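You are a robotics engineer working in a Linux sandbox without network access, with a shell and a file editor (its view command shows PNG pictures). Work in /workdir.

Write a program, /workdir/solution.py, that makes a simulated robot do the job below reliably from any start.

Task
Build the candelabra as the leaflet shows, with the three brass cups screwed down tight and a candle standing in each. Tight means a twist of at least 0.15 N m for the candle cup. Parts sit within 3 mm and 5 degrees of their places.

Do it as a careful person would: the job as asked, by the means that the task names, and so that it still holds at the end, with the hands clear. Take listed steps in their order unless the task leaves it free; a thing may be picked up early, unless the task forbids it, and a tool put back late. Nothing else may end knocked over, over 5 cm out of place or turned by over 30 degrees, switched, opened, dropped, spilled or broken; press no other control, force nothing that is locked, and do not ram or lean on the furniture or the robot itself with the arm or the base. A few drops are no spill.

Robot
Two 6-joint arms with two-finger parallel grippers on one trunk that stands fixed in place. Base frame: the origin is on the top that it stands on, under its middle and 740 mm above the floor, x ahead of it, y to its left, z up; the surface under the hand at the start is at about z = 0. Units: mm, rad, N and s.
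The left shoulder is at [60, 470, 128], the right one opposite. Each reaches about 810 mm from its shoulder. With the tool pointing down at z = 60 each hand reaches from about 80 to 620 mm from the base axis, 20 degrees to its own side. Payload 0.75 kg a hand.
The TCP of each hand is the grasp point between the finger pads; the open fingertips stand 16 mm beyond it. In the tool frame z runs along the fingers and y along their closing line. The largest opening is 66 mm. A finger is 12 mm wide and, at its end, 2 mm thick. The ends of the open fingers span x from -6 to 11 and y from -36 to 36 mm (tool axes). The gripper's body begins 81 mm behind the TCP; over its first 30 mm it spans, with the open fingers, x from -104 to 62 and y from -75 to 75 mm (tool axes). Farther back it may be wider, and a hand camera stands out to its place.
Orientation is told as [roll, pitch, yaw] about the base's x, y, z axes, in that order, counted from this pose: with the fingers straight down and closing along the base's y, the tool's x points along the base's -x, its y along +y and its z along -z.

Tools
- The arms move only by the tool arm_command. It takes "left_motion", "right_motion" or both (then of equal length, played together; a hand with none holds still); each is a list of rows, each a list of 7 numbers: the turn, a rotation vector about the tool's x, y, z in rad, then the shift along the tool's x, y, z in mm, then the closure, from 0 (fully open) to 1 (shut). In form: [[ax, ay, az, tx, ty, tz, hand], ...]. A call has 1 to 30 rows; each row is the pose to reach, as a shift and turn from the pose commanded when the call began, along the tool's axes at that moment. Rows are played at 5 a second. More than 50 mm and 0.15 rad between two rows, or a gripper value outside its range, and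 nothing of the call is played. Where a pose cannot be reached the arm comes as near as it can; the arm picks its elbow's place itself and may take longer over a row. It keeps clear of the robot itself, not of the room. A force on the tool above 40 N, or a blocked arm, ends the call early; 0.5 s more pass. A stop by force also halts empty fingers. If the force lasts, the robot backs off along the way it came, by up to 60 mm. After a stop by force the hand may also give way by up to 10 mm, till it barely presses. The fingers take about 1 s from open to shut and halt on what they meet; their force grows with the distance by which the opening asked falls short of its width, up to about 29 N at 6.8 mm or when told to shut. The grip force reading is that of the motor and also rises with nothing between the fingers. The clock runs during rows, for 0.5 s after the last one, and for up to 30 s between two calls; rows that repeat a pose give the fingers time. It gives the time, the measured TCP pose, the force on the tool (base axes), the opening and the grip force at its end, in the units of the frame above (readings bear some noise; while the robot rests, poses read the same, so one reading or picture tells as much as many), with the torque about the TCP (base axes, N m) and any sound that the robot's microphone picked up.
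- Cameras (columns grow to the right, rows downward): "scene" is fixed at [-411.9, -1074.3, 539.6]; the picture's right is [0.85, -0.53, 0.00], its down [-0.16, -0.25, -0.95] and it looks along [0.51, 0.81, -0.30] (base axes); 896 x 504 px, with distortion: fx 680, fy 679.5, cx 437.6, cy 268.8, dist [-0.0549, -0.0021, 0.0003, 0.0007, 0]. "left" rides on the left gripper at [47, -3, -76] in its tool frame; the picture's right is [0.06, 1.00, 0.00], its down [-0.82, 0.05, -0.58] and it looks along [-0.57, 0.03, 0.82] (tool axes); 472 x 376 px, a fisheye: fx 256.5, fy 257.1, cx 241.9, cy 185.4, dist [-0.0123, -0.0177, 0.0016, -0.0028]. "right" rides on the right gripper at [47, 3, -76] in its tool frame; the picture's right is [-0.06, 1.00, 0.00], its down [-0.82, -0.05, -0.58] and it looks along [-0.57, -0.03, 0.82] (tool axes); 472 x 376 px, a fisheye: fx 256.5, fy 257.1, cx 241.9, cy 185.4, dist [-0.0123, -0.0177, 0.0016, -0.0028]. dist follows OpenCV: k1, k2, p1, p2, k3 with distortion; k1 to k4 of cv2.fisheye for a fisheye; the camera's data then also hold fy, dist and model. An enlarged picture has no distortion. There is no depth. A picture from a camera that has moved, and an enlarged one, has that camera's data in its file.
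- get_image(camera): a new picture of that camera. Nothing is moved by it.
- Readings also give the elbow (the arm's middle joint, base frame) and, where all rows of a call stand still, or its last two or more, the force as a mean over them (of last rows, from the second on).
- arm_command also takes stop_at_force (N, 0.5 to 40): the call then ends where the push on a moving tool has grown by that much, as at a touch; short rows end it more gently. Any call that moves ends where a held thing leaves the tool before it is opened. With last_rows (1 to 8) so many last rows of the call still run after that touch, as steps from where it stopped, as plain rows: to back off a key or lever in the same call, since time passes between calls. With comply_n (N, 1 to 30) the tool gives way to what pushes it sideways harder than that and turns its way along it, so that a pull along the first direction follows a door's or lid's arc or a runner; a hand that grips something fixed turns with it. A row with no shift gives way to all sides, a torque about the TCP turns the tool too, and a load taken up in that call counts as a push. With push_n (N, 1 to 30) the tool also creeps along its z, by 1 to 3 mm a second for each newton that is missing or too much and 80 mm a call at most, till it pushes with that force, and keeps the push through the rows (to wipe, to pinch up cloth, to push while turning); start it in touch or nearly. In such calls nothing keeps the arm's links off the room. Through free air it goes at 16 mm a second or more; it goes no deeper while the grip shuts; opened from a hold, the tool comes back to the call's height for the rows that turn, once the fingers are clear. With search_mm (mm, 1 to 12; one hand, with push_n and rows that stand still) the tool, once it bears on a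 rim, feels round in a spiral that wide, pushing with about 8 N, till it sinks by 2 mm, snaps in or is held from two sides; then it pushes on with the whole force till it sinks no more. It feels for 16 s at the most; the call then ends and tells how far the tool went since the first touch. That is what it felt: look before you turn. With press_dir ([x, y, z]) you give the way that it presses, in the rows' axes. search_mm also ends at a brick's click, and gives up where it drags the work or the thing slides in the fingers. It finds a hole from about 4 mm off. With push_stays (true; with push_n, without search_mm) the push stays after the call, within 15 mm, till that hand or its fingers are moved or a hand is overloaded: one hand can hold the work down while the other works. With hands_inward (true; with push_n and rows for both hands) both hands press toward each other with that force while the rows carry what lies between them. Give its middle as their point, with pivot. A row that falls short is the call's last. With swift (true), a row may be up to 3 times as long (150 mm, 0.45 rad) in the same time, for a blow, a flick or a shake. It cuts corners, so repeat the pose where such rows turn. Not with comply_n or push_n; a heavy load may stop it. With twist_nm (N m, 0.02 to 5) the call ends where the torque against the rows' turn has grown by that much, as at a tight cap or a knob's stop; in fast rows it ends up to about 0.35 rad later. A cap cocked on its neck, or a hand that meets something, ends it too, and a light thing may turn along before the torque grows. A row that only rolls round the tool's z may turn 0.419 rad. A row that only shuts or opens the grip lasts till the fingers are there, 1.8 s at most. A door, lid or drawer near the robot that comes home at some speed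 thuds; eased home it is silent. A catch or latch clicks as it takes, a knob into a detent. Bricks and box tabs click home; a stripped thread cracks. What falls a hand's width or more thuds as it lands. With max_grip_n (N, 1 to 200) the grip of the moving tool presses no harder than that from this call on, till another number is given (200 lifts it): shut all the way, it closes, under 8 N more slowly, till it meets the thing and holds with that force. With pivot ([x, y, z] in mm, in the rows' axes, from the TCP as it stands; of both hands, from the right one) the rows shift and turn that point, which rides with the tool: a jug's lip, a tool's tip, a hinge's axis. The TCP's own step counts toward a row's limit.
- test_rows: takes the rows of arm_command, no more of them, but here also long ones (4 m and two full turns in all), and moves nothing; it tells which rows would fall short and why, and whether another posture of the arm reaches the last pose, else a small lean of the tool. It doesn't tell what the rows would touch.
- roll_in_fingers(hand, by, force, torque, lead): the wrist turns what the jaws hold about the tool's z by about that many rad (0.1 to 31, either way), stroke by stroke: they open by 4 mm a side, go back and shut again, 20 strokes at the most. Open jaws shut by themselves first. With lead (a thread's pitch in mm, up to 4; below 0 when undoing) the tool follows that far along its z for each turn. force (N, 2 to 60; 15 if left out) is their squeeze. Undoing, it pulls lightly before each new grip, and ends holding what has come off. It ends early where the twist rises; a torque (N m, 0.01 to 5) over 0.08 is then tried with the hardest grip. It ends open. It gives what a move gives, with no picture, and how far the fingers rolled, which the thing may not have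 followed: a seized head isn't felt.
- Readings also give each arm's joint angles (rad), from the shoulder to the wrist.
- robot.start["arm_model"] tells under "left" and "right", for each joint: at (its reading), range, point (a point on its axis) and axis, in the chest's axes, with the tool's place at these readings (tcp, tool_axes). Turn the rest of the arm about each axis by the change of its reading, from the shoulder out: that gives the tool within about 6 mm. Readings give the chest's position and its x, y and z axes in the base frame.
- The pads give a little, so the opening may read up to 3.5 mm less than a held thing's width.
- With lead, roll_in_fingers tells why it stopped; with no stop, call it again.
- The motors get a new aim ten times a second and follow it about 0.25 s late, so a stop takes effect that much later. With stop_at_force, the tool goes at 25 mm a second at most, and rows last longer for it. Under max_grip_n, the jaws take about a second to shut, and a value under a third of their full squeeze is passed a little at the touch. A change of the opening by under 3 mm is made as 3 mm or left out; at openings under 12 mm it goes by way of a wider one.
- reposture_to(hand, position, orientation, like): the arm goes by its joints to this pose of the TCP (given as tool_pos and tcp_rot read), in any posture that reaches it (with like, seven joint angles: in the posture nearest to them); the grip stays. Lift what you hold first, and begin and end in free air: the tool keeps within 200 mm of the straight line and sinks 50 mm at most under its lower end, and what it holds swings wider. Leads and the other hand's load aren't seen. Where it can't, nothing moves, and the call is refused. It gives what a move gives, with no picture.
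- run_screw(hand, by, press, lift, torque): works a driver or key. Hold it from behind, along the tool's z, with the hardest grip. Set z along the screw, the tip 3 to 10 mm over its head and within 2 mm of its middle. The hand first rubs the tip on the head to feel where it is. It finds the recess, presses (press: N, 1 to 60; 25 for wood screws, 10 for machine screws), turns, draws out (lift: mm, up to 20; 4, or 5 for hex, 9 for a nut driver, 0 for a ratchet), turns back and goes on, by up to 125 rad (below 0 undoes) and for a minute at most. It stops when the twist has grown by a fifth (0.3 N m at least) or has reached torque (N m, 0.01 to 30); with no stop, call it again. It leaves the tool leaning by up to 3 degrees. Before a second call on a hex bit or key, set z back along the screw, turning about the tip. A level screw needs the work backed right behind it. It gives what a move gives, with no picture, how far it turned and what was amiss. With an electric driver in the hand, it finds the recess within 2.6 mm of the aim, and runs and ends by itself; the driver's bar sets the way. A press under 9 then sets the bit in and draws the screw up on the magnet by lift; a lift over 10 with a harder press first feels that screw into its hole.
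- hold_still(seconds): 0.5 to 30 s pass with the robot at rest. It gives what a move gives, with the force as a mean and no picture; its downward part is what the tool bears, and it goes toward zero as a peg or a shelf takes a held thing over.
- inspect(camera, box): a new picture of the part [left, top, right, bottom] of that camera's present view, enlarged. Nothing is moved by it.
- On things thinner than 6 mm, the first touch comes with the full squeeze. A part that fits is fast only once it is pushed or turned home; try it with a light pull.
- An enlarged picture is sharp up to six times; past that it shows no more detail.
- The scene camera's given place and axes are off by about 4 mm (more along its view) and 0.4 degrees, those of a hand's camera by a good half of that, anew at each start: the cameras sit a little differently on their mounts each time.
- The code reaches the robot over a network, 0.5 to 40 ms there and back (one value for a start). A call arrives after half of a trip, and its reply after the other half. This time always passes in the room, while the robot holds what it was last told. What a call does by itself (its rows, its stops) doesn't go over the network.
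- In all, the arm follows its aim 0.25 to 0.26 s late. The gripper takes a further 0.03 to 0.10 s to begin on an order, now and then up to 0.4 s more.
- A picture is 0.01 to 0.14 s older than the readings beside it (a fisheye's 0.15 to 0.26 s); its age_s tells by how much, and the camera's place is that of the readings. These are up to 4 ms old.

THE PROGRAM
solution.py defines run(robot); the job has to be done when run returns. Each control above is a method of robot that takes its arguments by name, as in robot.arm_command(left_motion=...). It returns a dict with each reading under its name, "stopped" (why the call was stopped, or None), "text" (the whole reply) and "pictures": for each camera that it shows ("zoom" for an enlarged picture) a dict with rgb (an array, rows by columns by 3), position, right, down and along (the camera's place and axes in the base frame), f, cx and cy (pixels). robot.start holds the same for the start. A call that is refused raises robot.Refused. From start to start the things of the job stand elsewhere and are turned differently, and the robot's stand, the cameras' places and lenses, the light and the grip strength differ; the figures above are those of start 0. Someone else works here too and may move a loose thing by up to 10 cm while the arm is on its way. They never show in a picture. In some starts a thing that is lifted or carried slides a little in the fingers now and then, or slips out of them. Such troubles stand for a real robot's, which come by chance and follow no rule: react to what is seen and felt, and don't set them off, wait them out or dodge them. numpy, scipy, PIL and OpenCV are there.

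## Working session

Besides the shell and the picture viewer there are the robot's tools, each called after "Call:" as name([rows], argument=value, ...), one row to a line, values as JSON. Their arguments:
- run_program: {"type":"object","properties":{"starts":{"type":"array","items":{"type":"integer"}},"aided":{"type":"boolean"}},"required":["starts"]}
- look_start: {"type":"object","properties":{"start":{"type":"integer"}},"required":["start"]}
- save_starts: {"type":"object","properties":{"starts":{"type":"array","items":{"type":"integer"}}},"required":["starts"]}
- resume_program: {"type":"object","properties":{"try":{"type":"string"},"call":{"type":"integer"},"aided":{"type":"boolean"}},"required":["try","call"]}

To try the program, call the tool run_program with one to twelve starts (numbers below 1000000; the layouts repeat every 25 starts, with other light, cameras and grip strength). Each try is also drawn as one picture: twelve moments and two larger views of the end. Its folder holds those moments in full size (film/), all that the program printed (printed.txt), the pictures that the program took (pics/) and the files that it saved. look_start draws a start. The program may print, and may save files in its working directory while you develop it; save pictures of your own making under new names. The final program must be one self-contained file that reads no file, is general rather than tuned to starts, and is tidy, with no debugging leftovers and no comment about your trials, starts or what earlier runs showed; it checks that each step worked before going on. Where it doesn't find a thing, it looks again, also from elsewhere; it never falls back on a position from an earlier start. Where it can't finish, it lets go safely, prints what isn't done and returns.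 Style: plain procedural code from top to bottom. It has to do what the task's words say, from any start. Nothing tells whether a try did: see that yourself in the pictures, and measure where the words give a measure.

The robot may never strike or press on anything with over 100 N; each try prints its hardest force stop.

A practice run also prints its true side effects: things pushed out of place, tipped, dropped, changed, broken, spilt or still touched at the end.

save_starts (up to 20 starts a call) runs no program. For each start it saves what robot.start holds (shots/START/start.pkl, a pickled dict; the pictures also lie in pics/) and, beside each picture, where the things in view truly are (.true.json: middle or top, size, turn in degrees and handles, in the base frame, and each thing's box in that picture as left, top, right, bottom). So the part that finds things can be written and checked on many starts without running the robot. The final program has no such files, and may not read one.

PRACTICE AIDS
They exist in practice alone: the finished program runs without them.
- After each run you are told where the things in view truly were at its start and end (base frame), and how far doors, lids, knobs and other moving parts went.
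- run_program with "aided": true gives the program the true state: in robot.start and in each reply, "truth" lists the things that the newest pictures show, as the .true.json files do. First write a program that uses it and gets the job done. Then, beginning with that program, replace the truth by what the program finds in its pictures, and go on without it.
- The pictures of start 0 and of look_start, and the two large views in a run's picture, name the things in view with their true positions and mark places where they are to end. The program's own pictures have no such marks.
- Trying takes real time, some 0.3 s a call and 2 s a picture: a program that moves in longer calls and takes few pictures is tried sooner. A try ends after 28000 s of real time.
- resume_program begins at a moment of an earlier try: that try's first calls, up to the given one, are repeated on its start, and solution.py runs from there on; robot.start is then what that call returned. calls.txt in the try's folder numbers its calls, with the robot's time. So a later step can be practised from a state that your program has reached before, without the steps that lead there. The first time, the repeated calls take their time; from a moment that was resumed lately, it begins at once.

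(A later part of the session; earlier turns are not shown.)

```bash
cd /workdir && cat dev/p5.py
```

```text
# ---------------------------------------------------------------- finding things

# How high a kind's underside lies while it waits, and what it rests on (radius, top over that underside).
RESTS = {'foot': (0, []), 'stem': (12, [(80, 0)]), 'collar': (12, [(60, 0)]), 'arm': (40, [(10, 0), (110, -28)]),
         'pan': (12, [(65, 0)]), 'cup': (12, [(60, 0)]), 'candle': (8, [(36, 22)])}
# By how many quarter turns a kind may be tipped over after a fall.
TIPPED = {'foot': (0,), 'stem': (0, 1, 2), 'collar': (0, 1), 'arm': (1,), 'pan': (0, 2), 'cup': (0, 1, 2), 'candle': (0, 1)}
QUARTER = np.pi / 2


def point_of(frame, point):
    place, axes = pose_of(frame)
    return place + axes @ point


def quarters(thing):
    return round(np.arccos(np.clip(pose_of(thing)[1][2, 2], -1, 1)) / QUARTER)


def tipped(kind, heading, angle):
    """The axes of a thing whose top is tipped toward a heading; the brass arm lies flat."""
    return about_z(heading) @ about_y(angle) @ about_z(QUARTER * (kind == 'arm'))


def resting_poses(thing):
    """The ways in which a thing may rest: its axes and the height of its origin."""
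    kind = thing['kind']
    poses = [(about_z(yaw), RESTS[kind][0]) for yaw in np.arange(14) * np.pi / 14] if kind == 'arm' else []
    if not thing['astray'] or kind == 'foot':
        return poses or [(thing['axes'] if kind == 'foot' else np.eye(3), RESTS[kind][0])]
    for count in TIPPED[kind]:
        headings = np.arange(0, 6.2, np.pi / (14 if kind in ('arm', 'candle') else 8)) if count == 1 else [0]
        poses += [(axes, 6 - underside(kind, axes)) for axes in (tipped(kind, heading, count * QUARTER) for heading in headings)]
    return poses


def strangers(thing):
    return [other for other in things if not part_of(other, thing)]


def overlaps(thing):
    """Whether a thing's believed place is taken by another thing."""
    middle, others = point_of(thing, middle_of(thing)), strangers(thing)
    if any(other['kind'] == thing['kind'] and np.linalg.norm(point_of(other, middle_of(other)) - middle) < 32 for other in others):
        return True
    return bool(others) and gaps(np.array([[*middle, 6]]), np.array(discs_of(None, others)))[0] < 0


def covered(hand, picture, thing):
    """Whether known things would hide much of a thing from the camera."""
    place, axes, _ = relative(thing, hand['camera'])
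    alone, behind = (len(sample(picture, thing, place, axes, others)[0]) for others in ((), solids(hand['camera'], strangers(thing))))
    return behind < 0.6 * alone


def candidates(hand, picture, thing, around):
    """Where in a picture a thing may rest, within 140 mm of a point: (score, place, axes), best first."""
    origin, view = pose_of(hand['camera'])
    spread = view.T @ np.diag([24, 24, 4]) ** 2 @ view
    poses, found = resting_poses(thing), []
    for axes, height in poses:
        for offset in ((-70, -70), (-70, 70), (70, -70), (70, 70)):
            place = np.array([*np.add(around, offset) - (axes @ middle_of(thing))[:2], height])
            samples = sample(picture, thing, view.T @ (place - origin), view.T @ axes)
            if len(samples[0]) > 25:
                finest, count, budget = (3, 2, 2500) if thing['kind'] == 'arm' else (2, 3, 5000) if len(poses) > 2 or thing['kind'] == 'foot' else (1, 5, 9000)
                shifts, scores = search(picture, samples, spread, finest, count, budget, 12)
                found += [(score, place + view @ shift, axes) for shift, score in zip(shifts, scores)]
    return sorted(found, key=lambda option: -option[0])


def suppose(hand, thing, place, axes):
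    """Takes a thing to be roughly where the hand's camera has just shown it."""
    settle(thing, None, place, axes, [1e-3] * 3 + [0.003, 0.003, 1e-3])
    tied = np.eye(len(state['cov']))
    tied[thing['at'].start + np.array([0, 1, 2, 5])] = np.linalg.solve(lever(place, np.eye(3)), slopes_of(hand['camera']))[[0, 1, 2, 5]]
    state['cov'] = tied @ state['cov'] @ tied.T
    loosen(thing, [3, 3, 8, 0, 0, 0], pose_of(hand['camera'])[1])
    tilt = 0.1 * (thing['astray'] and thing['kind'] != 'foot')
    loosen(thing, [0, 0, 0, tilt, tilt, 0.12 * (thing['kind'] == 'arm' or quarters(thing) == 1)], about=place + axes @ middle_of(thing))


def rests_well(thing):
    """Tells whether a thing that was just seen lies as high as it should, and takes that height in."""
    kind, place, axes = thing['kind'], thing['place'], thing['axes']
    on_table = thing['astray'] and kind != 'foot' and (kind != 'arm' or quarters(thing) > 0)
    height, sigma = (6 - underside(kind, axes), 6) if on_table else (RESTS[kind][0], 0.3 if kind == 'foot' else 4)
    if abs(place[2] - height) > 6 + sigma + 3 * np.sqrt(state['cov'][thing['at'], thing['at']][2, 2]):
        return False
    learn(thing, None, np.zeros(3), np.array([*place[:2], height]), axes, np.eye(1, 6, 2) / sigma)
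    return True


def spot(hand, picture, thing, options):
    """Checks likely poses of a thing in enlarged pictures and keeps the first that holds; after a fall, the best."""
    checked = [(0, np.full(3, np.inf), np.eye(3))]
    while options and options[0][0] > 0.3 and len(checked) < 7 and (thing['astray'] or not checked[-1][0]):
        score, place, axes = options.pop(0)
        if any(np.linalg.norm(place - other) < 12 and np.trace(axes.T @ turned) > 2.8 for _, other, turned in checked):
            continue
        suppose(hand, thing, place, axes)
        if not overlaps(thing) and not covered(hand, picture, thing):
            trace('note', f'try {thing["kind"]} {score:.2f} at {place.round()} {axes[:, 2]}')  #DEV
            checked.append((see(hand, thing, learning=False), place, axes))
    quality, place, axes = max(checked, key=lambda check: check[0])
    if not quality:
        return False
    suppose(hand, thing, place, axes)
    return see(hand, thing) and not overlaps(thing) and not covered(hand, picture, thing) and rests_well(thing)


def wide_picture(hand, station):
    origin, view = pose_of(hand['camera'])
    ring = [np.array([*station, 30]) + about_z(angle)[:, 0] * 210 for angle in np.arange(0, 6.2, np.pi / 4)]
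    return take_picture(hand, (np.array(ring) - origin) @ view)


def near(point, reach):
    return [thing for thing in things if thing['on'] is None and np.linalg.norm((pose_of(thing)[0] - point)[:2]) < reach]


def survey(hand, wanted, stations):
    """Looks from one station after another, and from either side in turn, until all wanted things are found."""
    side = np.sign(SHOULDERS[hand['side']][1])
    for number, station in enumerate(stations):
        if all(map(known, wanted)):
            return
        if not go_and_view(hand, np.array([*station, 0.0]), 370, 290, (0.5 * side * (-1) ** number, -0.2, 0)):
            continue
        picture, options = wide_picture(hand, station), {}
        trace('wide', hand, picture, station)  #DEV
        for thing in wanted:
            if picture and not known(thing):
                thing['sunk'] = 30 if thing['kind'] == 'candle' and not thing['astray'] else -99
                if thing['kind'] not in options:
                    options[thing['kind']] = candidates(hand, picture, thing, station)
                if spot(hand, picture, thing, options[thing['kind']]):
                    things.append(thing)
    for thing in wanted:
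        if not known(thing):
            raise Stuck('a %s was not found' % thing['kind'])


def around(point):
    """Stations from which to search round a point, the near ones first."""
    offsets = [(0, 0), (0, 0), (0, 130), (0, -130), (130, 0), (-130, 0), (130, 220), (130, -220), (-100, 220), (-100, -220), (0, 0)]
    return [np.add(point[:2], offset) for offset in offsets]


def check_ends(hand, thing):
    """Looks closely at a thing that has fallen, and makes sure which end is its top."""
    middle = point_of(thing, middle_of(thing))
    go_and_view(hand, middle, 200, 60)
    level = unit(np.cross(UP, thing['axes'][:, 2 if quarters(thing) == 1 else 0]))
    flip = turn(np.pi * np.cross(level, thing['axes'][:, 2])) if quarters(thing) == 1 else turn(np.pi * level)
    poses = [(thing['place'], thing['axes']), (middle + flip @ (thing['place'] - middle), flip @ thing['axes'])]
    qualities = []
    for pose in poses[:1 if thing['kind'] in ('arm', 'collar', 'foot') else 2]:
        suppose(hand, thing, *pose)
        qualities.append(see(hand, thing, learning=False))
    suppose(hand, thing, *poses[np.argmax(qualities)])
    if not see(hand, thing):
        raise Stuck('the %s is not where it seemed to be' % thing['kind'])
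    if thing['kind'] == 'collar' and quarters(thing) == 2:
        thing.update(place=point_of(thing, 2 * middle_of(thing)), axes=thing['axes'] @ about_y(np.pi))


def find_again(hand, thing):
    """Searches round the place where a thing was last believed to be."""
    place, axes = pose_of(thing)
    forget(thing)
    try:
        survey(hand, [thing], around(place)[:None if thing['astray'] else 4])
    except Stuck:
        settle(thing, None, place, axes, [30, 30, 5, 0.01, 0.01, 0.1])
        raise
    if thing['astray']:
        check_ends(hand, thing)


def calibrate(hand, point, floor, wishes):
    """Looks at the things round a point from several postures, which shows how the arm differs from its readings."""
    for wish in wishes:
        if go_and_view(hand, point, 250, floor, wish):
            for thing in near(point, 140):
                see(hand, thing)


def note_rests(waiting):
    """Adds what the waiting things stand on to the obstacles."""
    for thing in waiting:
        state['fixtures'] += [disc(pose_of(thing)[0], UP, radius, -60, top) for radius, top in RESTS[thing['kind']][1]]


def note_leaflet(cups):
    """Keeps the hands off the leaflet, which leans back just behind the row of cups."""
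    front, face = max(pose_of(cup)[0][0] for cup in cups) + 50, about_y(0.33)
    state['fixtures'] += [disc([front, y, 0] + face[:, 2] * 140, face[:, 0], 145, 0, 60) for y in range(250, 551, 75)]


def note_pegs(hand, thing, landings):
    """Looks for a tray's pegs where the fingertips are to land beside a thing, and tells whether there is a new one."""
    origin, view = pose_of(hand['camera'])
    peg, count = dict(kind='peg', sunk=-99), len(state['fixtures'])
    for landing in landings:
        place = np.array([*landing[:2], pose_of(thing)[0][2]])
        picture = take_picture(hand, (place + UP * 5 + 24 * np.r_[np.eye(3), -np.eye(3)] - origin) @ view)
        samples = picture and sample(picture, peg, view.T @ (place - origin), view.T)
        if samples and len(samples[0]) > 15:
            for shift, score in zip(*search(picture, samples, view.T @ np.diag([4.5, 4.5, 0.5]) ** 2 @ view, 0.3, 3, 9000, 4)):
                found = place + view @ shift
                trace('peg', hand, thing, picture, found, score)  #DEV
                if score > 0.42 and gaps(np.array([[*found + UP * 8, 1]]), surroundings(hand))[0] > 0:
                    state['fixtures'].append(disc(found, UP, 7, 0, 11))
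    return len(state['fixtures']) > count
```

```bash
cd /workdir && cat dev/p6.py
```

```text
# ---------------------------------------------------------------- taking and placing

# For each kind: its width, how high on it the pads bear, how far beyond the TCP on the fingers, and the tool's tilts.
GRIPS = {'foot': (8, 135, 5, (0, 0.2, 0.4, 0.6)), 'stem': (52, 36, 3, (0.45, 0.6, 0.75)), 'collar': (28, 8.5, 11.5, (0.3, 0.45, 0.6)),
         'arm': (26, 19, 5, (0.3, 0.45, 0.6)), 'pan': (52, 10, 11, (0,)), 'cup': (29, 24, 6, (0,)), 'candle': (21, 58, 3, (0.6, 0.72, 0.85))}
SPINS = [about_z(angle) for angle in np.arange(0, 2 * np.pi, np.pi / 16)]


def tool_for(hold, place, axes):
    """The tool pose that brings a thing with this hold (its pose in the tool's frame) to a place and axes."""
    tool = axes @ hold[1].T
    return place - tool @ hold[0], tool


def hold_of(thing):
    return thing['place'], thing['axes']


def open_gap(thing):
    return min(66, GRIPS[thing['kind']][0] + 16)


def best_placing(hand, thing, hold, places, spins):
    """The cost and the thing's axes with which the hand best serves all these places."""
    balls, discs = hand_balls(open_gap(thing)), surroundings(hand, [thing])
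    options = []
    for axes in spins:
        postures = [joints_for(hand, *tool_for(hold, place, axes)) for place in places]
        cost = max(map(strain, postures))
        if thing['kind'] == 'cup' and cost < np.inf:
            cost += (postures[0][5] + 2) ** 2
        options.append((cost, axes, postures))
    best = np.inf, None
    for cost, axes, postures in sorted(options, key=lambda option: option[0]):
        if cost >= best[0]:
            break
        room = min(clearance(hand, q, balls, discs) for q in postures)
        if room > 0.5 and cost + 6 / (room + 1) < best[0]:
            best = cost + 6 / (room + 1), axes
    return best


def plan_grip(hand, thing, places, spins):
    """The hold with which the hand can both take a thing and bring it to the places."""
    _, height, depth, tilts = GRIPS[thing['kind']]
    place, axes = pose_of(thing)
    balls, discs = hand_balls(open_gap(thing)), surroundings(hand)
    above_tips = balls[balls[:, 2] < -5]
    best = np.inf, None
    for tilt in tilts:
        placing = None
        for heading in np.arange(0, 2 * np.pi, np.pi / 12):
            grip = leaning(heading, tilt).T
            hold = UP * depth - grip @ UP * height, grip
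            tcp, tool = tool_for(hold, place, axes)
            postures = [joints_for(hand, tcp - tool[:, 2] * back, tool) for back in (0, 25, 60)]
            cost = max(map(strain, postures))
            if cost >= best[0] or min(clearance(hand, q, balls, discs) for q in postures) < -1.5:
                continue
            room = min(clearance(hand, q, above_tips, discs) for q in postures)
            if placing is None or thing['kind'] == 'arm':
                placing = best_placing(hand, thing, hold, places, spins)[0]
            if room > 2 and cost + 15 / room + placing < best[0]:
                best = cost + 15 / room + placing, hold
    trace('note', f'grip {thing["kind"]} cost {best[0]:.1f}', best[1] and np.degrees(np.arccos(-best[1][1][2, 2])))  #DEV
    return best[1]


def home_in(hand, goal, tolerance, tries=6):
    """Brings the tool within a tolerance of a pose (given by a function, as the belief may change)."""
    for _ in range(tries):
        (place, axes), (wanted, wanted_axes) = pose_of(hand), goal()
        miss, square = wanted - place, np.linalg.norm(turn_of(axes @ wanted_axes.T)) < 0.03
        trace('note', '   home', miss, np.degrees(turn_of(axes @ wanted_axes.T)))  #DEV
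        if square and np.linalg.norm(miss * [1, 1, 0.7]) < tolerance:
            return True
        if square and np.linalg.norm(miss) < 4 and abs(miss @ axes[:, 2]) < tolerance:
            nudge(hand, place, miss, [0, 1, 2], [3, 4])
        else:
            glide(hand, wanted, wanted_axes)
    return False


def allow_slip(thing, amount):
    """A held thing may slide between the pads and swing about the line that joins them; the arm may also turn on its hub."""
    loosen(thing, np.array([1, 0.2, 1, 0.005, 0.03, 0.005]) * amount, about=UP * GRIPS[thing['kind']][2])
    loosen(thing, [0, 0, 0, 0, 0, 0.1 * amount * (thing['kind'] == 'arm')], thing['axes'])


def allow_nudges(amount=1.0):
    """The candelabra may have slid a little, and its arm may have swung."""
    for thing in things:
        if thing['fitted']:
            sigmas = {'foot': [1.5, 1.5, 0, 0, 0, 0.01], 'arm': [0.1, 0.1, 0.05, 0.004, 0.004, 0.04]}
            loosen(thing, np.array(sigmas.get(thing['kind'], [0.1, 0.1, 0.05, 0.002, 0.002, 0])) * amount)


def find(hand, thing, point=None, reach=0):
    """Sees a thing; where it is not as expected, looks again and allows for more of an unseen move."""
    for amount in (0, 2, 5):
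        if thing['on'] is hand:
            allow_slip(thing, amount)
        elif thing['fitted']:
            allow_nudges(amount)
        else:
            loosen(thing, np.array([1.5, 1.5, 0.3, 0.003, 0.003, 0.03]) * amount)
        if see(hand, thing, point, reach):
            return
    raise Stuck('the %s is not where it was expected' % thing['kind'])


def take(hand, thing, places, spins):
    """Takes a thing and lifts it clear of its rest."""
    hold = plan_grip(hand, thing, places, spins)
    if hold is None:
        raise Stuck('there is no room to grip the %s' % thing['kind'])

    def goal(back):
        tcp, tool = tool_for(hold, *pose_of(thing))
        return tcp - tool[:, 2] * back, tool

    set_fingers(hand, open_gap(thing))
    travel(hand, joints_for(hand, *goal(60)))
    find(hand, thing)
    home_in(hand, lambda: goal(28), 2.5, 2)
    find(hand, thing)
    home_in(hand, lambda: goal(0), 1.2)
    find(hand, thing)
    if not home_in(hand, lambda: goal(0), 0.8 if thing['kind'] == 'cup' else 1.3) and np.linalg.norm(goal(0)[0] - pose_of(hand)[0]) > 3:
        raise Stuck('the hand does not get to the %s' % thing['kind'])
    set_fingers(hand, 0)
    trace('note', 'gap', hand['gap'], hand['reply'][hand['side'] + '_grip_force'])  #DEV
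    if abs(hand['gap'] + 1 - GRIPS[thing['kind']][0]) > 4:
        raise Stuck('the %s is not between the pads' % thing['kind'])
    hand_over(thing, hand)
    loosen(thing, [0.7, 1.5, 0.7, 0.012, 0.012, 0.012])
    allow_slip(thing, 0.3)
    see(hand, thing)
    trace('note', 'hold', thing['place'] - hold[0], np.degrees(turn_of(thing['axes'] @ hold[1].T)))  #DEV
    rise(hand, 34, 8)
    allow_slip(thing, 1)
    thing['sunk'] = -99
    find(hand, thing)
    trace('note', 'hold', thing['place'] - hold[0], np.degrees(turn_of(thing['axes'] @ hold[1].T)))  #DEV


def back_off(hand):
    place, axes = pose_of(hand)
    glide(hand, place - axes[:, 2] * 45, axes)


def let_go(hand, thing, on):
    hand_over(thing, on)
    set_fingers(hand, open_gap(thing) - 4)
    back_off(hand)


def fetch(hand, thing, places, spins):
    """Takes a thing; where that fails, steps back, searches for it and tries again."""
    for attempt in range(4):
        try:
            return take(hand, thing, places, spins)
        except Stuck as trouble:
            trace('note', 'TROUBLE', trouble)  #DEV
            if attempt == 3 or carried(hand):
                raise
            set_fingers(hand, open_gap(thing))
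            back_off(hand)
            find_again(hand, thing)


def bring_foot(hand, foot, spot):
    """Carries the foot by its rod, just clear of the table, to where both hands reach it."""
    fetch(hand, foot, [spot, spot + UP * 20], SPINS)
    axes = best_placing(hand, foot, hold_of(foot), [spot, spot + UP * 20], SPINS)[1]
    glide(hand, *tool_for(hold_of(foot), spot + UP * 15, axes), 25)
    home_in(hand, lambda: tool_for(hold_of(foot), spot + UP * 6, axes), 3, 2)
    glide(hand, *tool_for(hold_of(foot), spot - UP * 5, axes), 4, touching=True)
    let_go(hand, foot, None)
    settle(foot, None, foot['place'] * [1, 1, 0], axes, [4, 4, 0.2, 0.002, 0.002, 0.01])
    foot['fitted'] = True
    find(hand, foot)


def point_of(host, point):
    place, axes = pose_of(host)
    return place + axes @ point


def look_at_frame(hand):
    """Takes a look at the parts that carry the others."""
    for thing in things:
        if thing['fitted'] and thing['kind'] in ('foot', 'arm'):
            see(hand, thing)


def lower_onto(hand, thing, host, seat, tip, spins):
    """Brings the held thing over a seat of the host and lowers it past the tip that stands this high above the seat."""
    def point(height):
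        return point_of(host, seat + UP * height)

    axes = best_placing(hand, thing, hold_of(thing), [point(0), point(tip + 30)], spins)[1]
    if axes is None:
        raise Stuck('there is no room to place the %s' % thing['kind'])

    def goal(height):
        return tool_for(hold_of(thing), point(height), axes)

    def miss():
        """How high the thing is over the tip, and how far beside it the shoulder alone would lower it."""
        place = pose_of(thing)[0]
        way = slopes_at(hand, place)[:, 1]
        height = (place - point(tip))[2]
        trace('note', '  offset', place - point(tip), np.degrees(relative(thing, host)[1][:2, 2]), hand['reply'][hand['side'] + '_ft_force'])  #DEV
        return height, place - way * height / way[2] - point(tip)

    def look():
        see(hand, host, seat + UP * (tip - 5), 25)
        find(hand, thing)

    def centre(tolerance):
        for _ in range(6):
            aside = miss()[1]
            if np.linalg.norm(aside) < tolerance:
                break
            nudge(hand, pose_of(thing)[0], -aside, [0, 1], [3, 4])

    def sink(height, touching=False):
        nudge(hand, pose_of(thing)[0], UP * (height - miss()[0]), [2], [1], touching=touching)

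    tcp, tool = goal(tip + 30)
    travel(hand, joints_for(hand, tcp - tool[:, 0] * {'pan': 42, 'cup': 15}.get(thing['kind'], 0), tool))
    allow_slip(thing, 0.6)
    find(hand, thing)
    look_at_frame(hand)
    find(hand, host, seat + UP * (tip - 5), 25)
    for attempt in range(5):
        for _ in range(4):
            q = joints_for(hand, *goal(tip))
            q[1] += 13 / slopes_at(hand, point(tip))[2, 1]
            follow(hand, [q], 12)
            height, aside = miss()
            if np.linalg.norm(aside) < 3 and abs(height - 13) < 4:
                break
        look()
        centre(1.2)
        for _ in range(4):
            if miss()[0] < 6:
                break
            sink(4)
        look()
        centre(0.5)
        sink(-4 if thing['kind'] == 'cup' else -8, True)
        allow_slip(thing, 1)
        allow_nudges(0.5)
        look()
        if miss()[0] < (-0.6 if thing['kind'] == 'cup' else -4):
            break
        trace('note', 'RETRY')  #DEV
    else:
        raise Stuck('the %s does not go on' % thing['kind'])
    if thing['kind'] != 'cup':
        if tip > 15:
            for height in np.linspace(tip - 8, 4, 2 + int(tip / 40))[1:]:
                glide(hand, *goal(height), 8)
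                miss()  #DEV
        sink(-tip - 2, True)
        miss()  #DEV


def seated(hand, thing, host, seat):
    """Notes a part that was let go as fitted, and tells from a look how far it is off its seat."""
    play = 0.025 if thing['kind'] == 'candle' else 0.008
    upright = turn(np.cross(thing['axes'][:, 2], UP)) @ thing['axes']
    allow_nudges()
    settle(thing, host, seat, upright, [0.4, 0.4, 2, play, play, 0.1])
    thing['fitted'] = True
    look_at_frame(hand)
    find(hand, thing)
    trace('note', 'placed', thing['kind'], thing['place'] - seat, np.degrees(thing['axes'][:2, 2]))  #DEV
    return np.linalg.norm(thing['place'] - seat)


# ---------------------------------------------------------------- screwing

PITCH = 1.25
FIRM, ENOUGH, LEAST = 0.27, 0.235, 0.205


def twist(hand, count):
    """The wrist's torque about the tool's z as a mean of some readings; about 0.04 N m of it is the joint's own friction."""
    felt = []
    while len(felt) < count:
        if felt:
            send(hand, [hand['aim']])
        felt.append(-np.array(hand['reply'][hand['side'] + '_torque']) @ read_pose(hand['reply'], hand['side'])[1][:, 2])
    return np.mean(felt)


def roll(hand, angle, **options):
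    """Turns the wrist and sinks as the thread does."""
    place, axes = hand['aim']
    angles = np.linspace(0, angle, 2 + int(angle / 0.125))[1:]
    done = send(hand, [(place + axes[:, 2] * PITCH * a / (2 * np.pi), axes @ about_z(a)) for a in angles], **options)
    trace('rolled', hand)  #DEV
    return done


def run_down(hand, far_to_go):
    """Turns a held cup as far as the wrist goes, and tells whether it came to bear before that."""
    while hand['joints'][5] < 2.4:
        if not (roll(hand, min(2.4, 2.55 - hand['joints'][5]), twist_nm=0.12) if far_to_go else roll(hand, 0.12)):
            return True
        if twist(hand, 1) > 0.09 and twist(hand, 3) > 0.105:
            return True
    return False


def tighten(hand):
    """Turns a held cup in small steps until it is tight or the pads slip, and gives the torque that it bore."""
    start, gap, best = pose_of(hand)[0], hand['gap'], 0.0
    for _ in range(12):
        roll(hand, 0.035)
        best = max(best, twist(hand, 3 if twist(hand, 1) > 0.17 else 1))
        if best > FIRM or np.linalg.norm(pose_of(hand)[0] - start) > 3 or hand['gap'] < gap - 1.2:
            break
    trace('note', f'felt {best:.3f} in {_ + 1} steps, drift {np.linalg.norm(pose_of(hand)[0] - start):.1f}, gap {gap} {hand["gap"]}')  #DEV
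    return best


def screw_down(hand, cup, host, seat):
    """Screws on the held cup stroke by stroke, pressing lightly so that the thread does not lift the candelabra."""
    def goal():
        tool = pose_of(hand)[1]
        return point_of(cup, UP * sum(GRIPS['cup'][1:3])), turn(np.cross(tool[:, 2], -pose_of(host)[1][:, 2])) @ tool

    height, torques = 5.0, [0.0]
    for count in range(11):
        torques.append(tighten(hand) if torques[-1] > 0.16 or run_down(hand, height > 2.3) else 0.0)
        follow(hand, [hand['joints']], 8, touching=True)
        if count == 0:
            allow_slip(cup, 1)
            allow_nudges()
            look_at_frame(hand)
            find(hand, cup)
            trace('note', 'caught', relative(cup, host)[0] - seat)  #DEV
            if (relative(cup, host)[0] - seat)[2] > 5.3:
                return False
        hand_over(cup, host)
        set_fingers(hand, 42)
        tight = max(torques) >= (ENOUGH if sum(torque > 0.16 for torque in torques) < 4 else LEAST)
        if not tight:
            q = joints_for(hand, *goal(), hand['joints'])
            follow(hand, [np.r_[q[:5], -2.5]], 45)
        height = seated(hand, cup, host, seat)
        if tight and height < 1.8:
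            back_off(hand)
            return True
        home_in(hand, goal, 0.8)
        set_fingers(hand, 0)
        hand_over(cup, hand)
        loosen(cup, [0.5, 1, 0.5, 0.005, 0.005, 0])
        nudge(hand, pose_of(hand)[0], -2.5 * UP, [2], [1], touching=True)
        trace('rolled', hand)  #DEV
    raise Stuck('a cup does not get tight')


def fit_part(hand, thing, host, seat, tip, spins):
    fetch(hand, thing, [point_of(host, seat + UP * height) for height in (0, tip + 30)], spins)
    for attempt in range(3):
        lower_onto(hand, thing, host, seat, tip, spins)
        if thing['kind'] != 'cup':
            let_go(hand, thing, host)
            if seated(hand, thing, host, seat) > 3:
                raise Stuck('the %s does not sit right' % thing['kind'])
            return
        if screw_down(hand, thing, host, seat):
            return
        rise(hand, 25, 8)
    raise Stuck('the thread of a cup does not catch')
```

```bash
cd /workdir && cat dev/x1.py dev/dbg.py dev/sum.sh
```

```text
def run(robot):
    label = restore(robot)
    if label is None:
        begin(Spy(robot))
        state['kit'] = [new_thing(k) for k in ['foot', 'stem', 'collar', 'arm'] + ['pan'] * 3 + ['cup'] * 3 + ['candle'] * 3]
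    left, right = hands['left'], hands['right']
    kit = state['kit']
    (foot, stem, collar, arm), pans, cups, candles = kit[:4], kit[4:7], kit[7:10], kit[10:]

    def by_y(group):
        return sorted((t for t in group if not t['fitted']), key=lambda t: abs(t['place'][1]))[0]

    def s_find():
        for hand in (left, right):
            rise(hand, 320 - pose_of(hand)[0][2])
        park(right)
        survey(left, [foot], [(260, 120), (330, 60), (180, 120), (260, 220)])
        calibrate(left, pose_of(foot)[0] + UP * 60, 260, [(0, 0, 1.4), (0.6, 0.5, 0), (-0.6, 0.5, 0)])
        survey(left, pans + cups, [(265, 375), (300, 430), (200, 330), (200, 460)])
        note_leaflet(cups)
        calibrate(left, np.mean([pose_of(t)[0] for t in pans + cups], 0), 200, [(0, 0, 1.4), (0, 0, -1.4)])
        bring_foot(left, foot, np.array([262.0, 45, 0]))
        park(left)
        calibrate(right, pose_of(foot)[0] + UP * 60, 200, [(0, 0.3, 0), (0.6, 0.6, 0.7), (-0.6, 0.6, -0.7)])
        state['cov'] *= 4
        survey(right, [stem, arm, collar] + candles, [(305, -295), (370, -310), (200, -350), (300, -180)])
        calibrate(right, pose_of(arm)[0], 200, [(0, 0, 1.4), (0, 0, -1.4)])
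        note_rests()

    def s_stack():
        fit_part(right, stem, foot, UP * 34, 132, SPINS)
        fit_part(right, collar, foot, UP * 109, 57, SPINS)
        fit_part(right, arm, foot, UP * 123, 43, [about_z(0.44), about_z(0.44 + np.pi)])
        park(right)

    def s_pans():
        for host, seat in ((foot, UP * 153), (arm, STUDS[0]), (arm, STUDS[1])):
            fit_part(left, by_y(pans), host, seat, 13, SPINS)

    def s_cup():
        fit_part(left, by_y(cups), foot, UP * 158.4, 7.6, SPINS)

    def s_cups():
        for seat in STUDS:
            fit_part(left, by_y(cups), arm, seat + UP * 5.4, 7.6, SPINS)
        park(left)

    def s_candles():
        for cup in sorted(cups, key=lambda t: -np.linalg.norm(pose_of(t)[0] - SHOULDERS['right'])):
            fit_part(right, by_y(candles), cup, UP * 15, 21, SPINS)
        park(right)

    steps = [s_find, s_stack, s_pans, s_cup, s_cups, s_candles]
    try:
        for step in steps[[s.__name__ for s in steps].index(label) if label else 0:]:
            if step.__name__ != label:
                checkpoint(step.__name__)
            step()
        print('DONE')
    except Exception as trouble:
        import traceback
        log(traceback.format_exc())
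        print('FAILED', step.__name__, repr(trouble))
    finally:
        dev_save()


# ---------------------------------------------------------------- DEV
import pickle
np.set_printoptions(precision=1, suppress=True, linewidth=200)
LOG = open('log.txt', 'w', buffering=1)


def log(*a):
    print(*a, file=LOG)


DEV = dict(n=0, wide=[], follow=[], views=[], pics=True, truth=None, t=0, calls=0, last=0)
NAMES = {'candelabra foot': ('foot', 83), 'china stem': ('stem', 37.5), 'brass collar': ('collar', 7), 'brass arm': ('arm', 2), 'drip pan': ('pan', 6.5), 'candle cup': ('cup', 18), 'dinner candle': ('candle', 70)}


def truth_of(thing):
    place, axes = pose_of(thing)
    best = None
    for t in DEV['truth'] or []:
        if NAMES.get(t['name'], (0,))[0] == thing['kind']:
            d = place + axes[:, 2] * NAMES[t['name']][1] - t['centre']
            if best is None or np.linalg.norm(d) < np.linalg.norm(best[0]):
                best = d, t
    return '' if best is None else f" err{best[0]} true{best[1]['centre']} tilt{best[1].get('tilt')} yaw{best[1].get('yaw')}"


def trace(what, *a):
    if what == 'note':
        log(f"[{DEV['t']:.0f}]", *a)
    if what == 'sent':
        hand, reply = a
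        DEV['t'] = reply['t']
        DEV.setdefault('keys', set(reply))
        new = [k for k in set(reply) - DEV['keys'] if not any(w in k for w in ('mean', 'joints allow', 'stopped in', 'truth', 'pictures'))]
        if new:
            log('NEWKEY', {k: str(reply[k])[:80] for k in new})
        if reply['stopped'] or not reply['text'].startswith('t:'):
            log(f"[{DEV['t']:.0f}] !!", reply['stopped'], '|', reply['text'].split('t: ')[0][:400])
    if what == 'rolled':
        hand = a[0]
        r, side = hand['reply'], hand['side']
        log(f"[{DEV['t']:.0f}] rolled q5 {hand['joints'][5]:.2f} tcp{pose_of(hand)[0]} aim-read{hand['aim'][0] - r[side + '_tool_pos']} F{r[side + '_ft_force']} tw{twist(hand, 1):.2f} gap{hand['gap']} grip{r[side + '_grip_force']}")
    if what == 'follow':
        hand, goal, cmd, way, touching = a
        DEV['follow'].append((hand['side'], DEV['t'], goal, cmd, way, hand['joints'].copy(), touching, len(carried(hand))))
    if what == 'wide':
        hand, picture, station = a
        DEV['wide'].append(dict(side=hand['side'], tint=hand['tint'], camera=pose_of(hand['camera']), station=station, truth=DEV['truth'],
                                pic=dict(f=picture['f'], cx=picture['cx'], cy=picture['cy'], png=cv2.imencode('.png', picture['rgb'])[1])))
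    if what == 'see':
        hand, thing, picture, found, good = a
        DEV['n'] += 1
        place, axes = pose_of(thing)
        s = f"[{DEV['t']:.0f}]  see#{DEV['n']} {hand['side'][0]} {thing['kind']} {'ok' if good else 'NO'}"
        if found:
            s += f" q{found['quality']:.2f} s{found['surprise']:.0f} sh{found['share']:.1f} mv{found['move'][:3]}{np.degrees(found['move'][3:])} d{np.linalg.norm(found['place']):.0f}"
        log(s + truth_of(thing))
        if picture and DEV['pics']:
            im = picture['rgb'].copy()
            im[~picture['clear']] = im[~picture['clear']] // 2 + np.uint8([0, 0, 40])
            for u, h in zip(found['at'], found['hits']) if found else ():
                cv2.circle(im, tuple(np.int32(u * 16)), 14, (0, 255, 0) if h > .5 else (255, 0, 0), -1, cv2.LINE_AA, 4)
            cv2.imwrite(f"v{DEV['n']:03d}.jpg", im[::-1, ::-1, ::-1])
            if found:
                DEV['views'].append(dict(n=DEV['n'], kind=thing['kind'], side=hand['side'], held=thing['on'] is hand, good=good, tint=hand['tint'], sunk=thing['sunk'],
                                         pic=dict(f=picture['f'], cx=picture['cx'], cy=picture['cy'], png=cv2.imencode('.png', picture['rgb'])[1]),
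                                         place=found['place'] - found['axes'] @ found['point'], axes=found['axes'], quality=found['quality'],
                                         others=[(o['kind'], *relative(o, hand['camera'])[:2]) for o in things if o is not thing]))


class Spy:
    def __init__(self, robot):
        self.robot, self.start, self.Refused = robot, robot.start, robot.Refused
        DEV['truth'] = robot.start.get('truth')

    def __getattr__(self, name):
        def call(**k):
            r = getattr(self.robot, name)(**k)
            DEV['calls'] += 1
            DEV['last'] = r.get('t')
            if r.get('truth'):
                DEV['truth'] = r['truth']
            return r
        return call


def dev_save():
    pickle.dump(dict(follow=DEV['follow'], views=DEV['views'], wide=DEV['wide']), open('dev.pkl', 'wb'))
    for side, hand in hands.items():
        log(side, 'offsets', hand['error'][:6] * 1e3, hand['error'][12:], 'cam', hand['camera']['place'] - hand['mount'][0])
    for thing in things:
        place, axes = pose_of(thing)
        log(thing['kind'], place, np.degrees(axes[:2, 2]))


def checkpoint(label):
    state['robot'].hold_still(seconds=0.5)
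    log(f"=== {label}: call {DEV['calls']} t {DEV['last']}")
    pickle.dump((label, {k: v for k, v in state.items() if k != 'robot'}, hands, things, DEV['calls'], DEV['truth']), open(f"ck_{DEV['last']:.1f}.pkl", 'wb'))


def restore(robot):
    import glob
    import os
    if robot.start['t'] < 1:
        return None
    path = max(glob.glob(f"/workdir/runs/*/ck_{robot.start['t']:.1f}.pkl"), key=os.path.getmtime)
    label, s, h, t, DEV['calls'], truth = pickle.load(open(path, 'rb'))
    state.update(s, robot=Spy(robot)); hands.update(h); things[:] = t
    DEV['truth'] = truth
    log('restored', path, label)
    return label
#!/bin/bash
# short digest of runs
for d in "$@"; do echo "## $d  NO:$(grep -c 'NO q' $d/log.txt)"; grep "===\|!!\|felt\|RETRY\|TROUBLE\|NEWKEY\|Error\|Stuck:" $d/log.txt | grep -v "torque grew\|^    \|SOUND" | sed 's/ mv\[.*true/ true/; s/; the commanded pose is now the measured one//' | cut -c1-130 | awk '/===/{printf "%s%s ", $2, $6; next}{print}' | head -40; echo; done
```

View /workdir/start0/pics/000_scene.png

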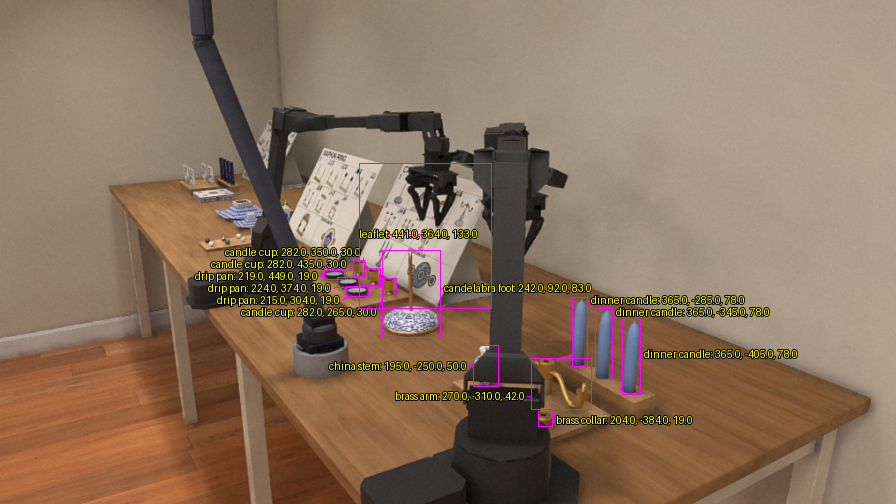

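```bash
cd /workdir && ls runs | tail -30 && cat dev/tab.txt | head -30 && sed -n 1,200p runs/024_start4/printed.txt | head -20; ls runs/024_start4 | grep -v '^v' 
```

```text
013_start2
013_start22
014_start10
015_start10
016_start10
017_start10
018_start10
019_start10
020_start10
021_start10
022_start10
022_start4
023_start1
023_start12
023_start4
023_start7
024_start4
025_start25
025_start27
025_start30
025_start31
025_start33
025_start34
025_start36
025_start38
025_start39
025_start41
025_start42
025_start43
026_start30
== 0 L [323.2, 140.9, 219.9] R [326.6, -131.9, 219.3] cam [ -411.9 -1074.3   539.6] 680.0 (504, 896, 3) 256.5 (376, 472, 3) [60.0, 470.0, 0.0] [60.0, -470.0, 0.0]
    brass arm [202.0, 26.0, 56.0] (270,-310,42|-90)
    brass collar [28.0, 28.0, 14.0] (204,-384,19|-177)
    candelabra foot [124.0, 124.0, 166.0] (242,92,83|-114)
    candle cup [30.0, 30.0, 36.0] (282,265,30|180) (282,350,30|180) (282,435,30|180)
    china stem [52.0, 49.0, 75.0] (195,-250,50|180)
    dinner candle [21.0, 21.0, 140.0] (365,-405,78|180) (365,-345,78|180) (365,-285,78|180)
    drip pan [52.0, 52.0, 13.0] (215,304,19|178) (219,449,19|-179) (224,374,19|176)
    leaflet [420.0, 193.0, 265.0] (441,364,133|-90)
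== 1 L [434.3, 331.5, 219.8] R [349.8, -51.5, 218.0] cam [  49.9 1403.6  391.6] 680.0 (504, 896, 3) 256.5 (376, 472, 3) [60.0, 470.0, 0.0] [60.0, -470.0, 0.0]
    brass arm [202.0, 26.0, 56.0] (320,-260,42|-90)
    brass collar [28.0, 28.0, 14.0] (261,-255,19|-178)
    candelabra foot [124.0, 124.0, 166.0] (298,180,83|-75)
    candle cup [30.0, 30.0, 36.0] (332,315,30|180) (332,400,30|180) (332,485,30|180)
    china stem [52.0, 49.0, 75.0] (245,-200,50|180)
    dinner candle [21.0, 21.0, 140.0] (415,-355,78|180) (415,-295,78|180) (415,-235,78|180)
    drip pan [52.0, 52.0, 13.0] (248,315,19|180) (248,400,19|180) (269,472,19|-174)
    leaflet [420.0, 193.0, 265.0] (571,378,133|-109)
== 2 L [326.0, 134.6, 219.5] R [328.8, -127.9, 267.5] cam [-376.1  726.4  562.6] 680.0 (504, 896, 3) 256.5 (376, 472, 3) [60.0, 470.0, 0.0] [60.0, -470.0, 0.0]
    brass arm [202.0, 26.0, 56.0] (320,-310,42|-90)
    brass collar [28.0, 28.0, 14.0] (267,-345,19|-164)
    candelabra foot [124.0, 124.0, 166.0] (281,79,83|-75)
    candle cup [30.0, 30.0, 36.0] (332,265,30|180) (332,350,30|180) (332,435,30|180)
    china stem [52.0, 49.0, 75.0] (245,-250,50|180)
    dinner candle [21.0, 21.0, 140.0] (415,-405,78|180) (415,-345,78|180) (415,-285,78|180)
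    drip pan [52.0, 52.0, 13.0] (248,350,19|180) (248,435,19|180) (275,271,19|-178)
    leaflet [420.0, 193.0, 265.0] (662,374,133|-89)
== 3 L [309.9, 169.9, 287.1] R [319.6, -149.5, 273.5] cam [ 132.2 -941.3  414.8] 680.0 (504, 896, 3) 256.5 (376, 472, 3) [60.0, 470.0, 0.0] [60.0, -470.0, 0.0]
    brass arm [202.0, 26.0, 56.0] (320,-310,42|-90)
    brass collar [28.0, 28.0, 14.0] (264,-322,19|175)
DONE
calls.txt
ck_518.6.pkl
ck_830.1.pkl
dev.pkl
film
film.png
log.txt
pics
printed.txt
solution.py
```

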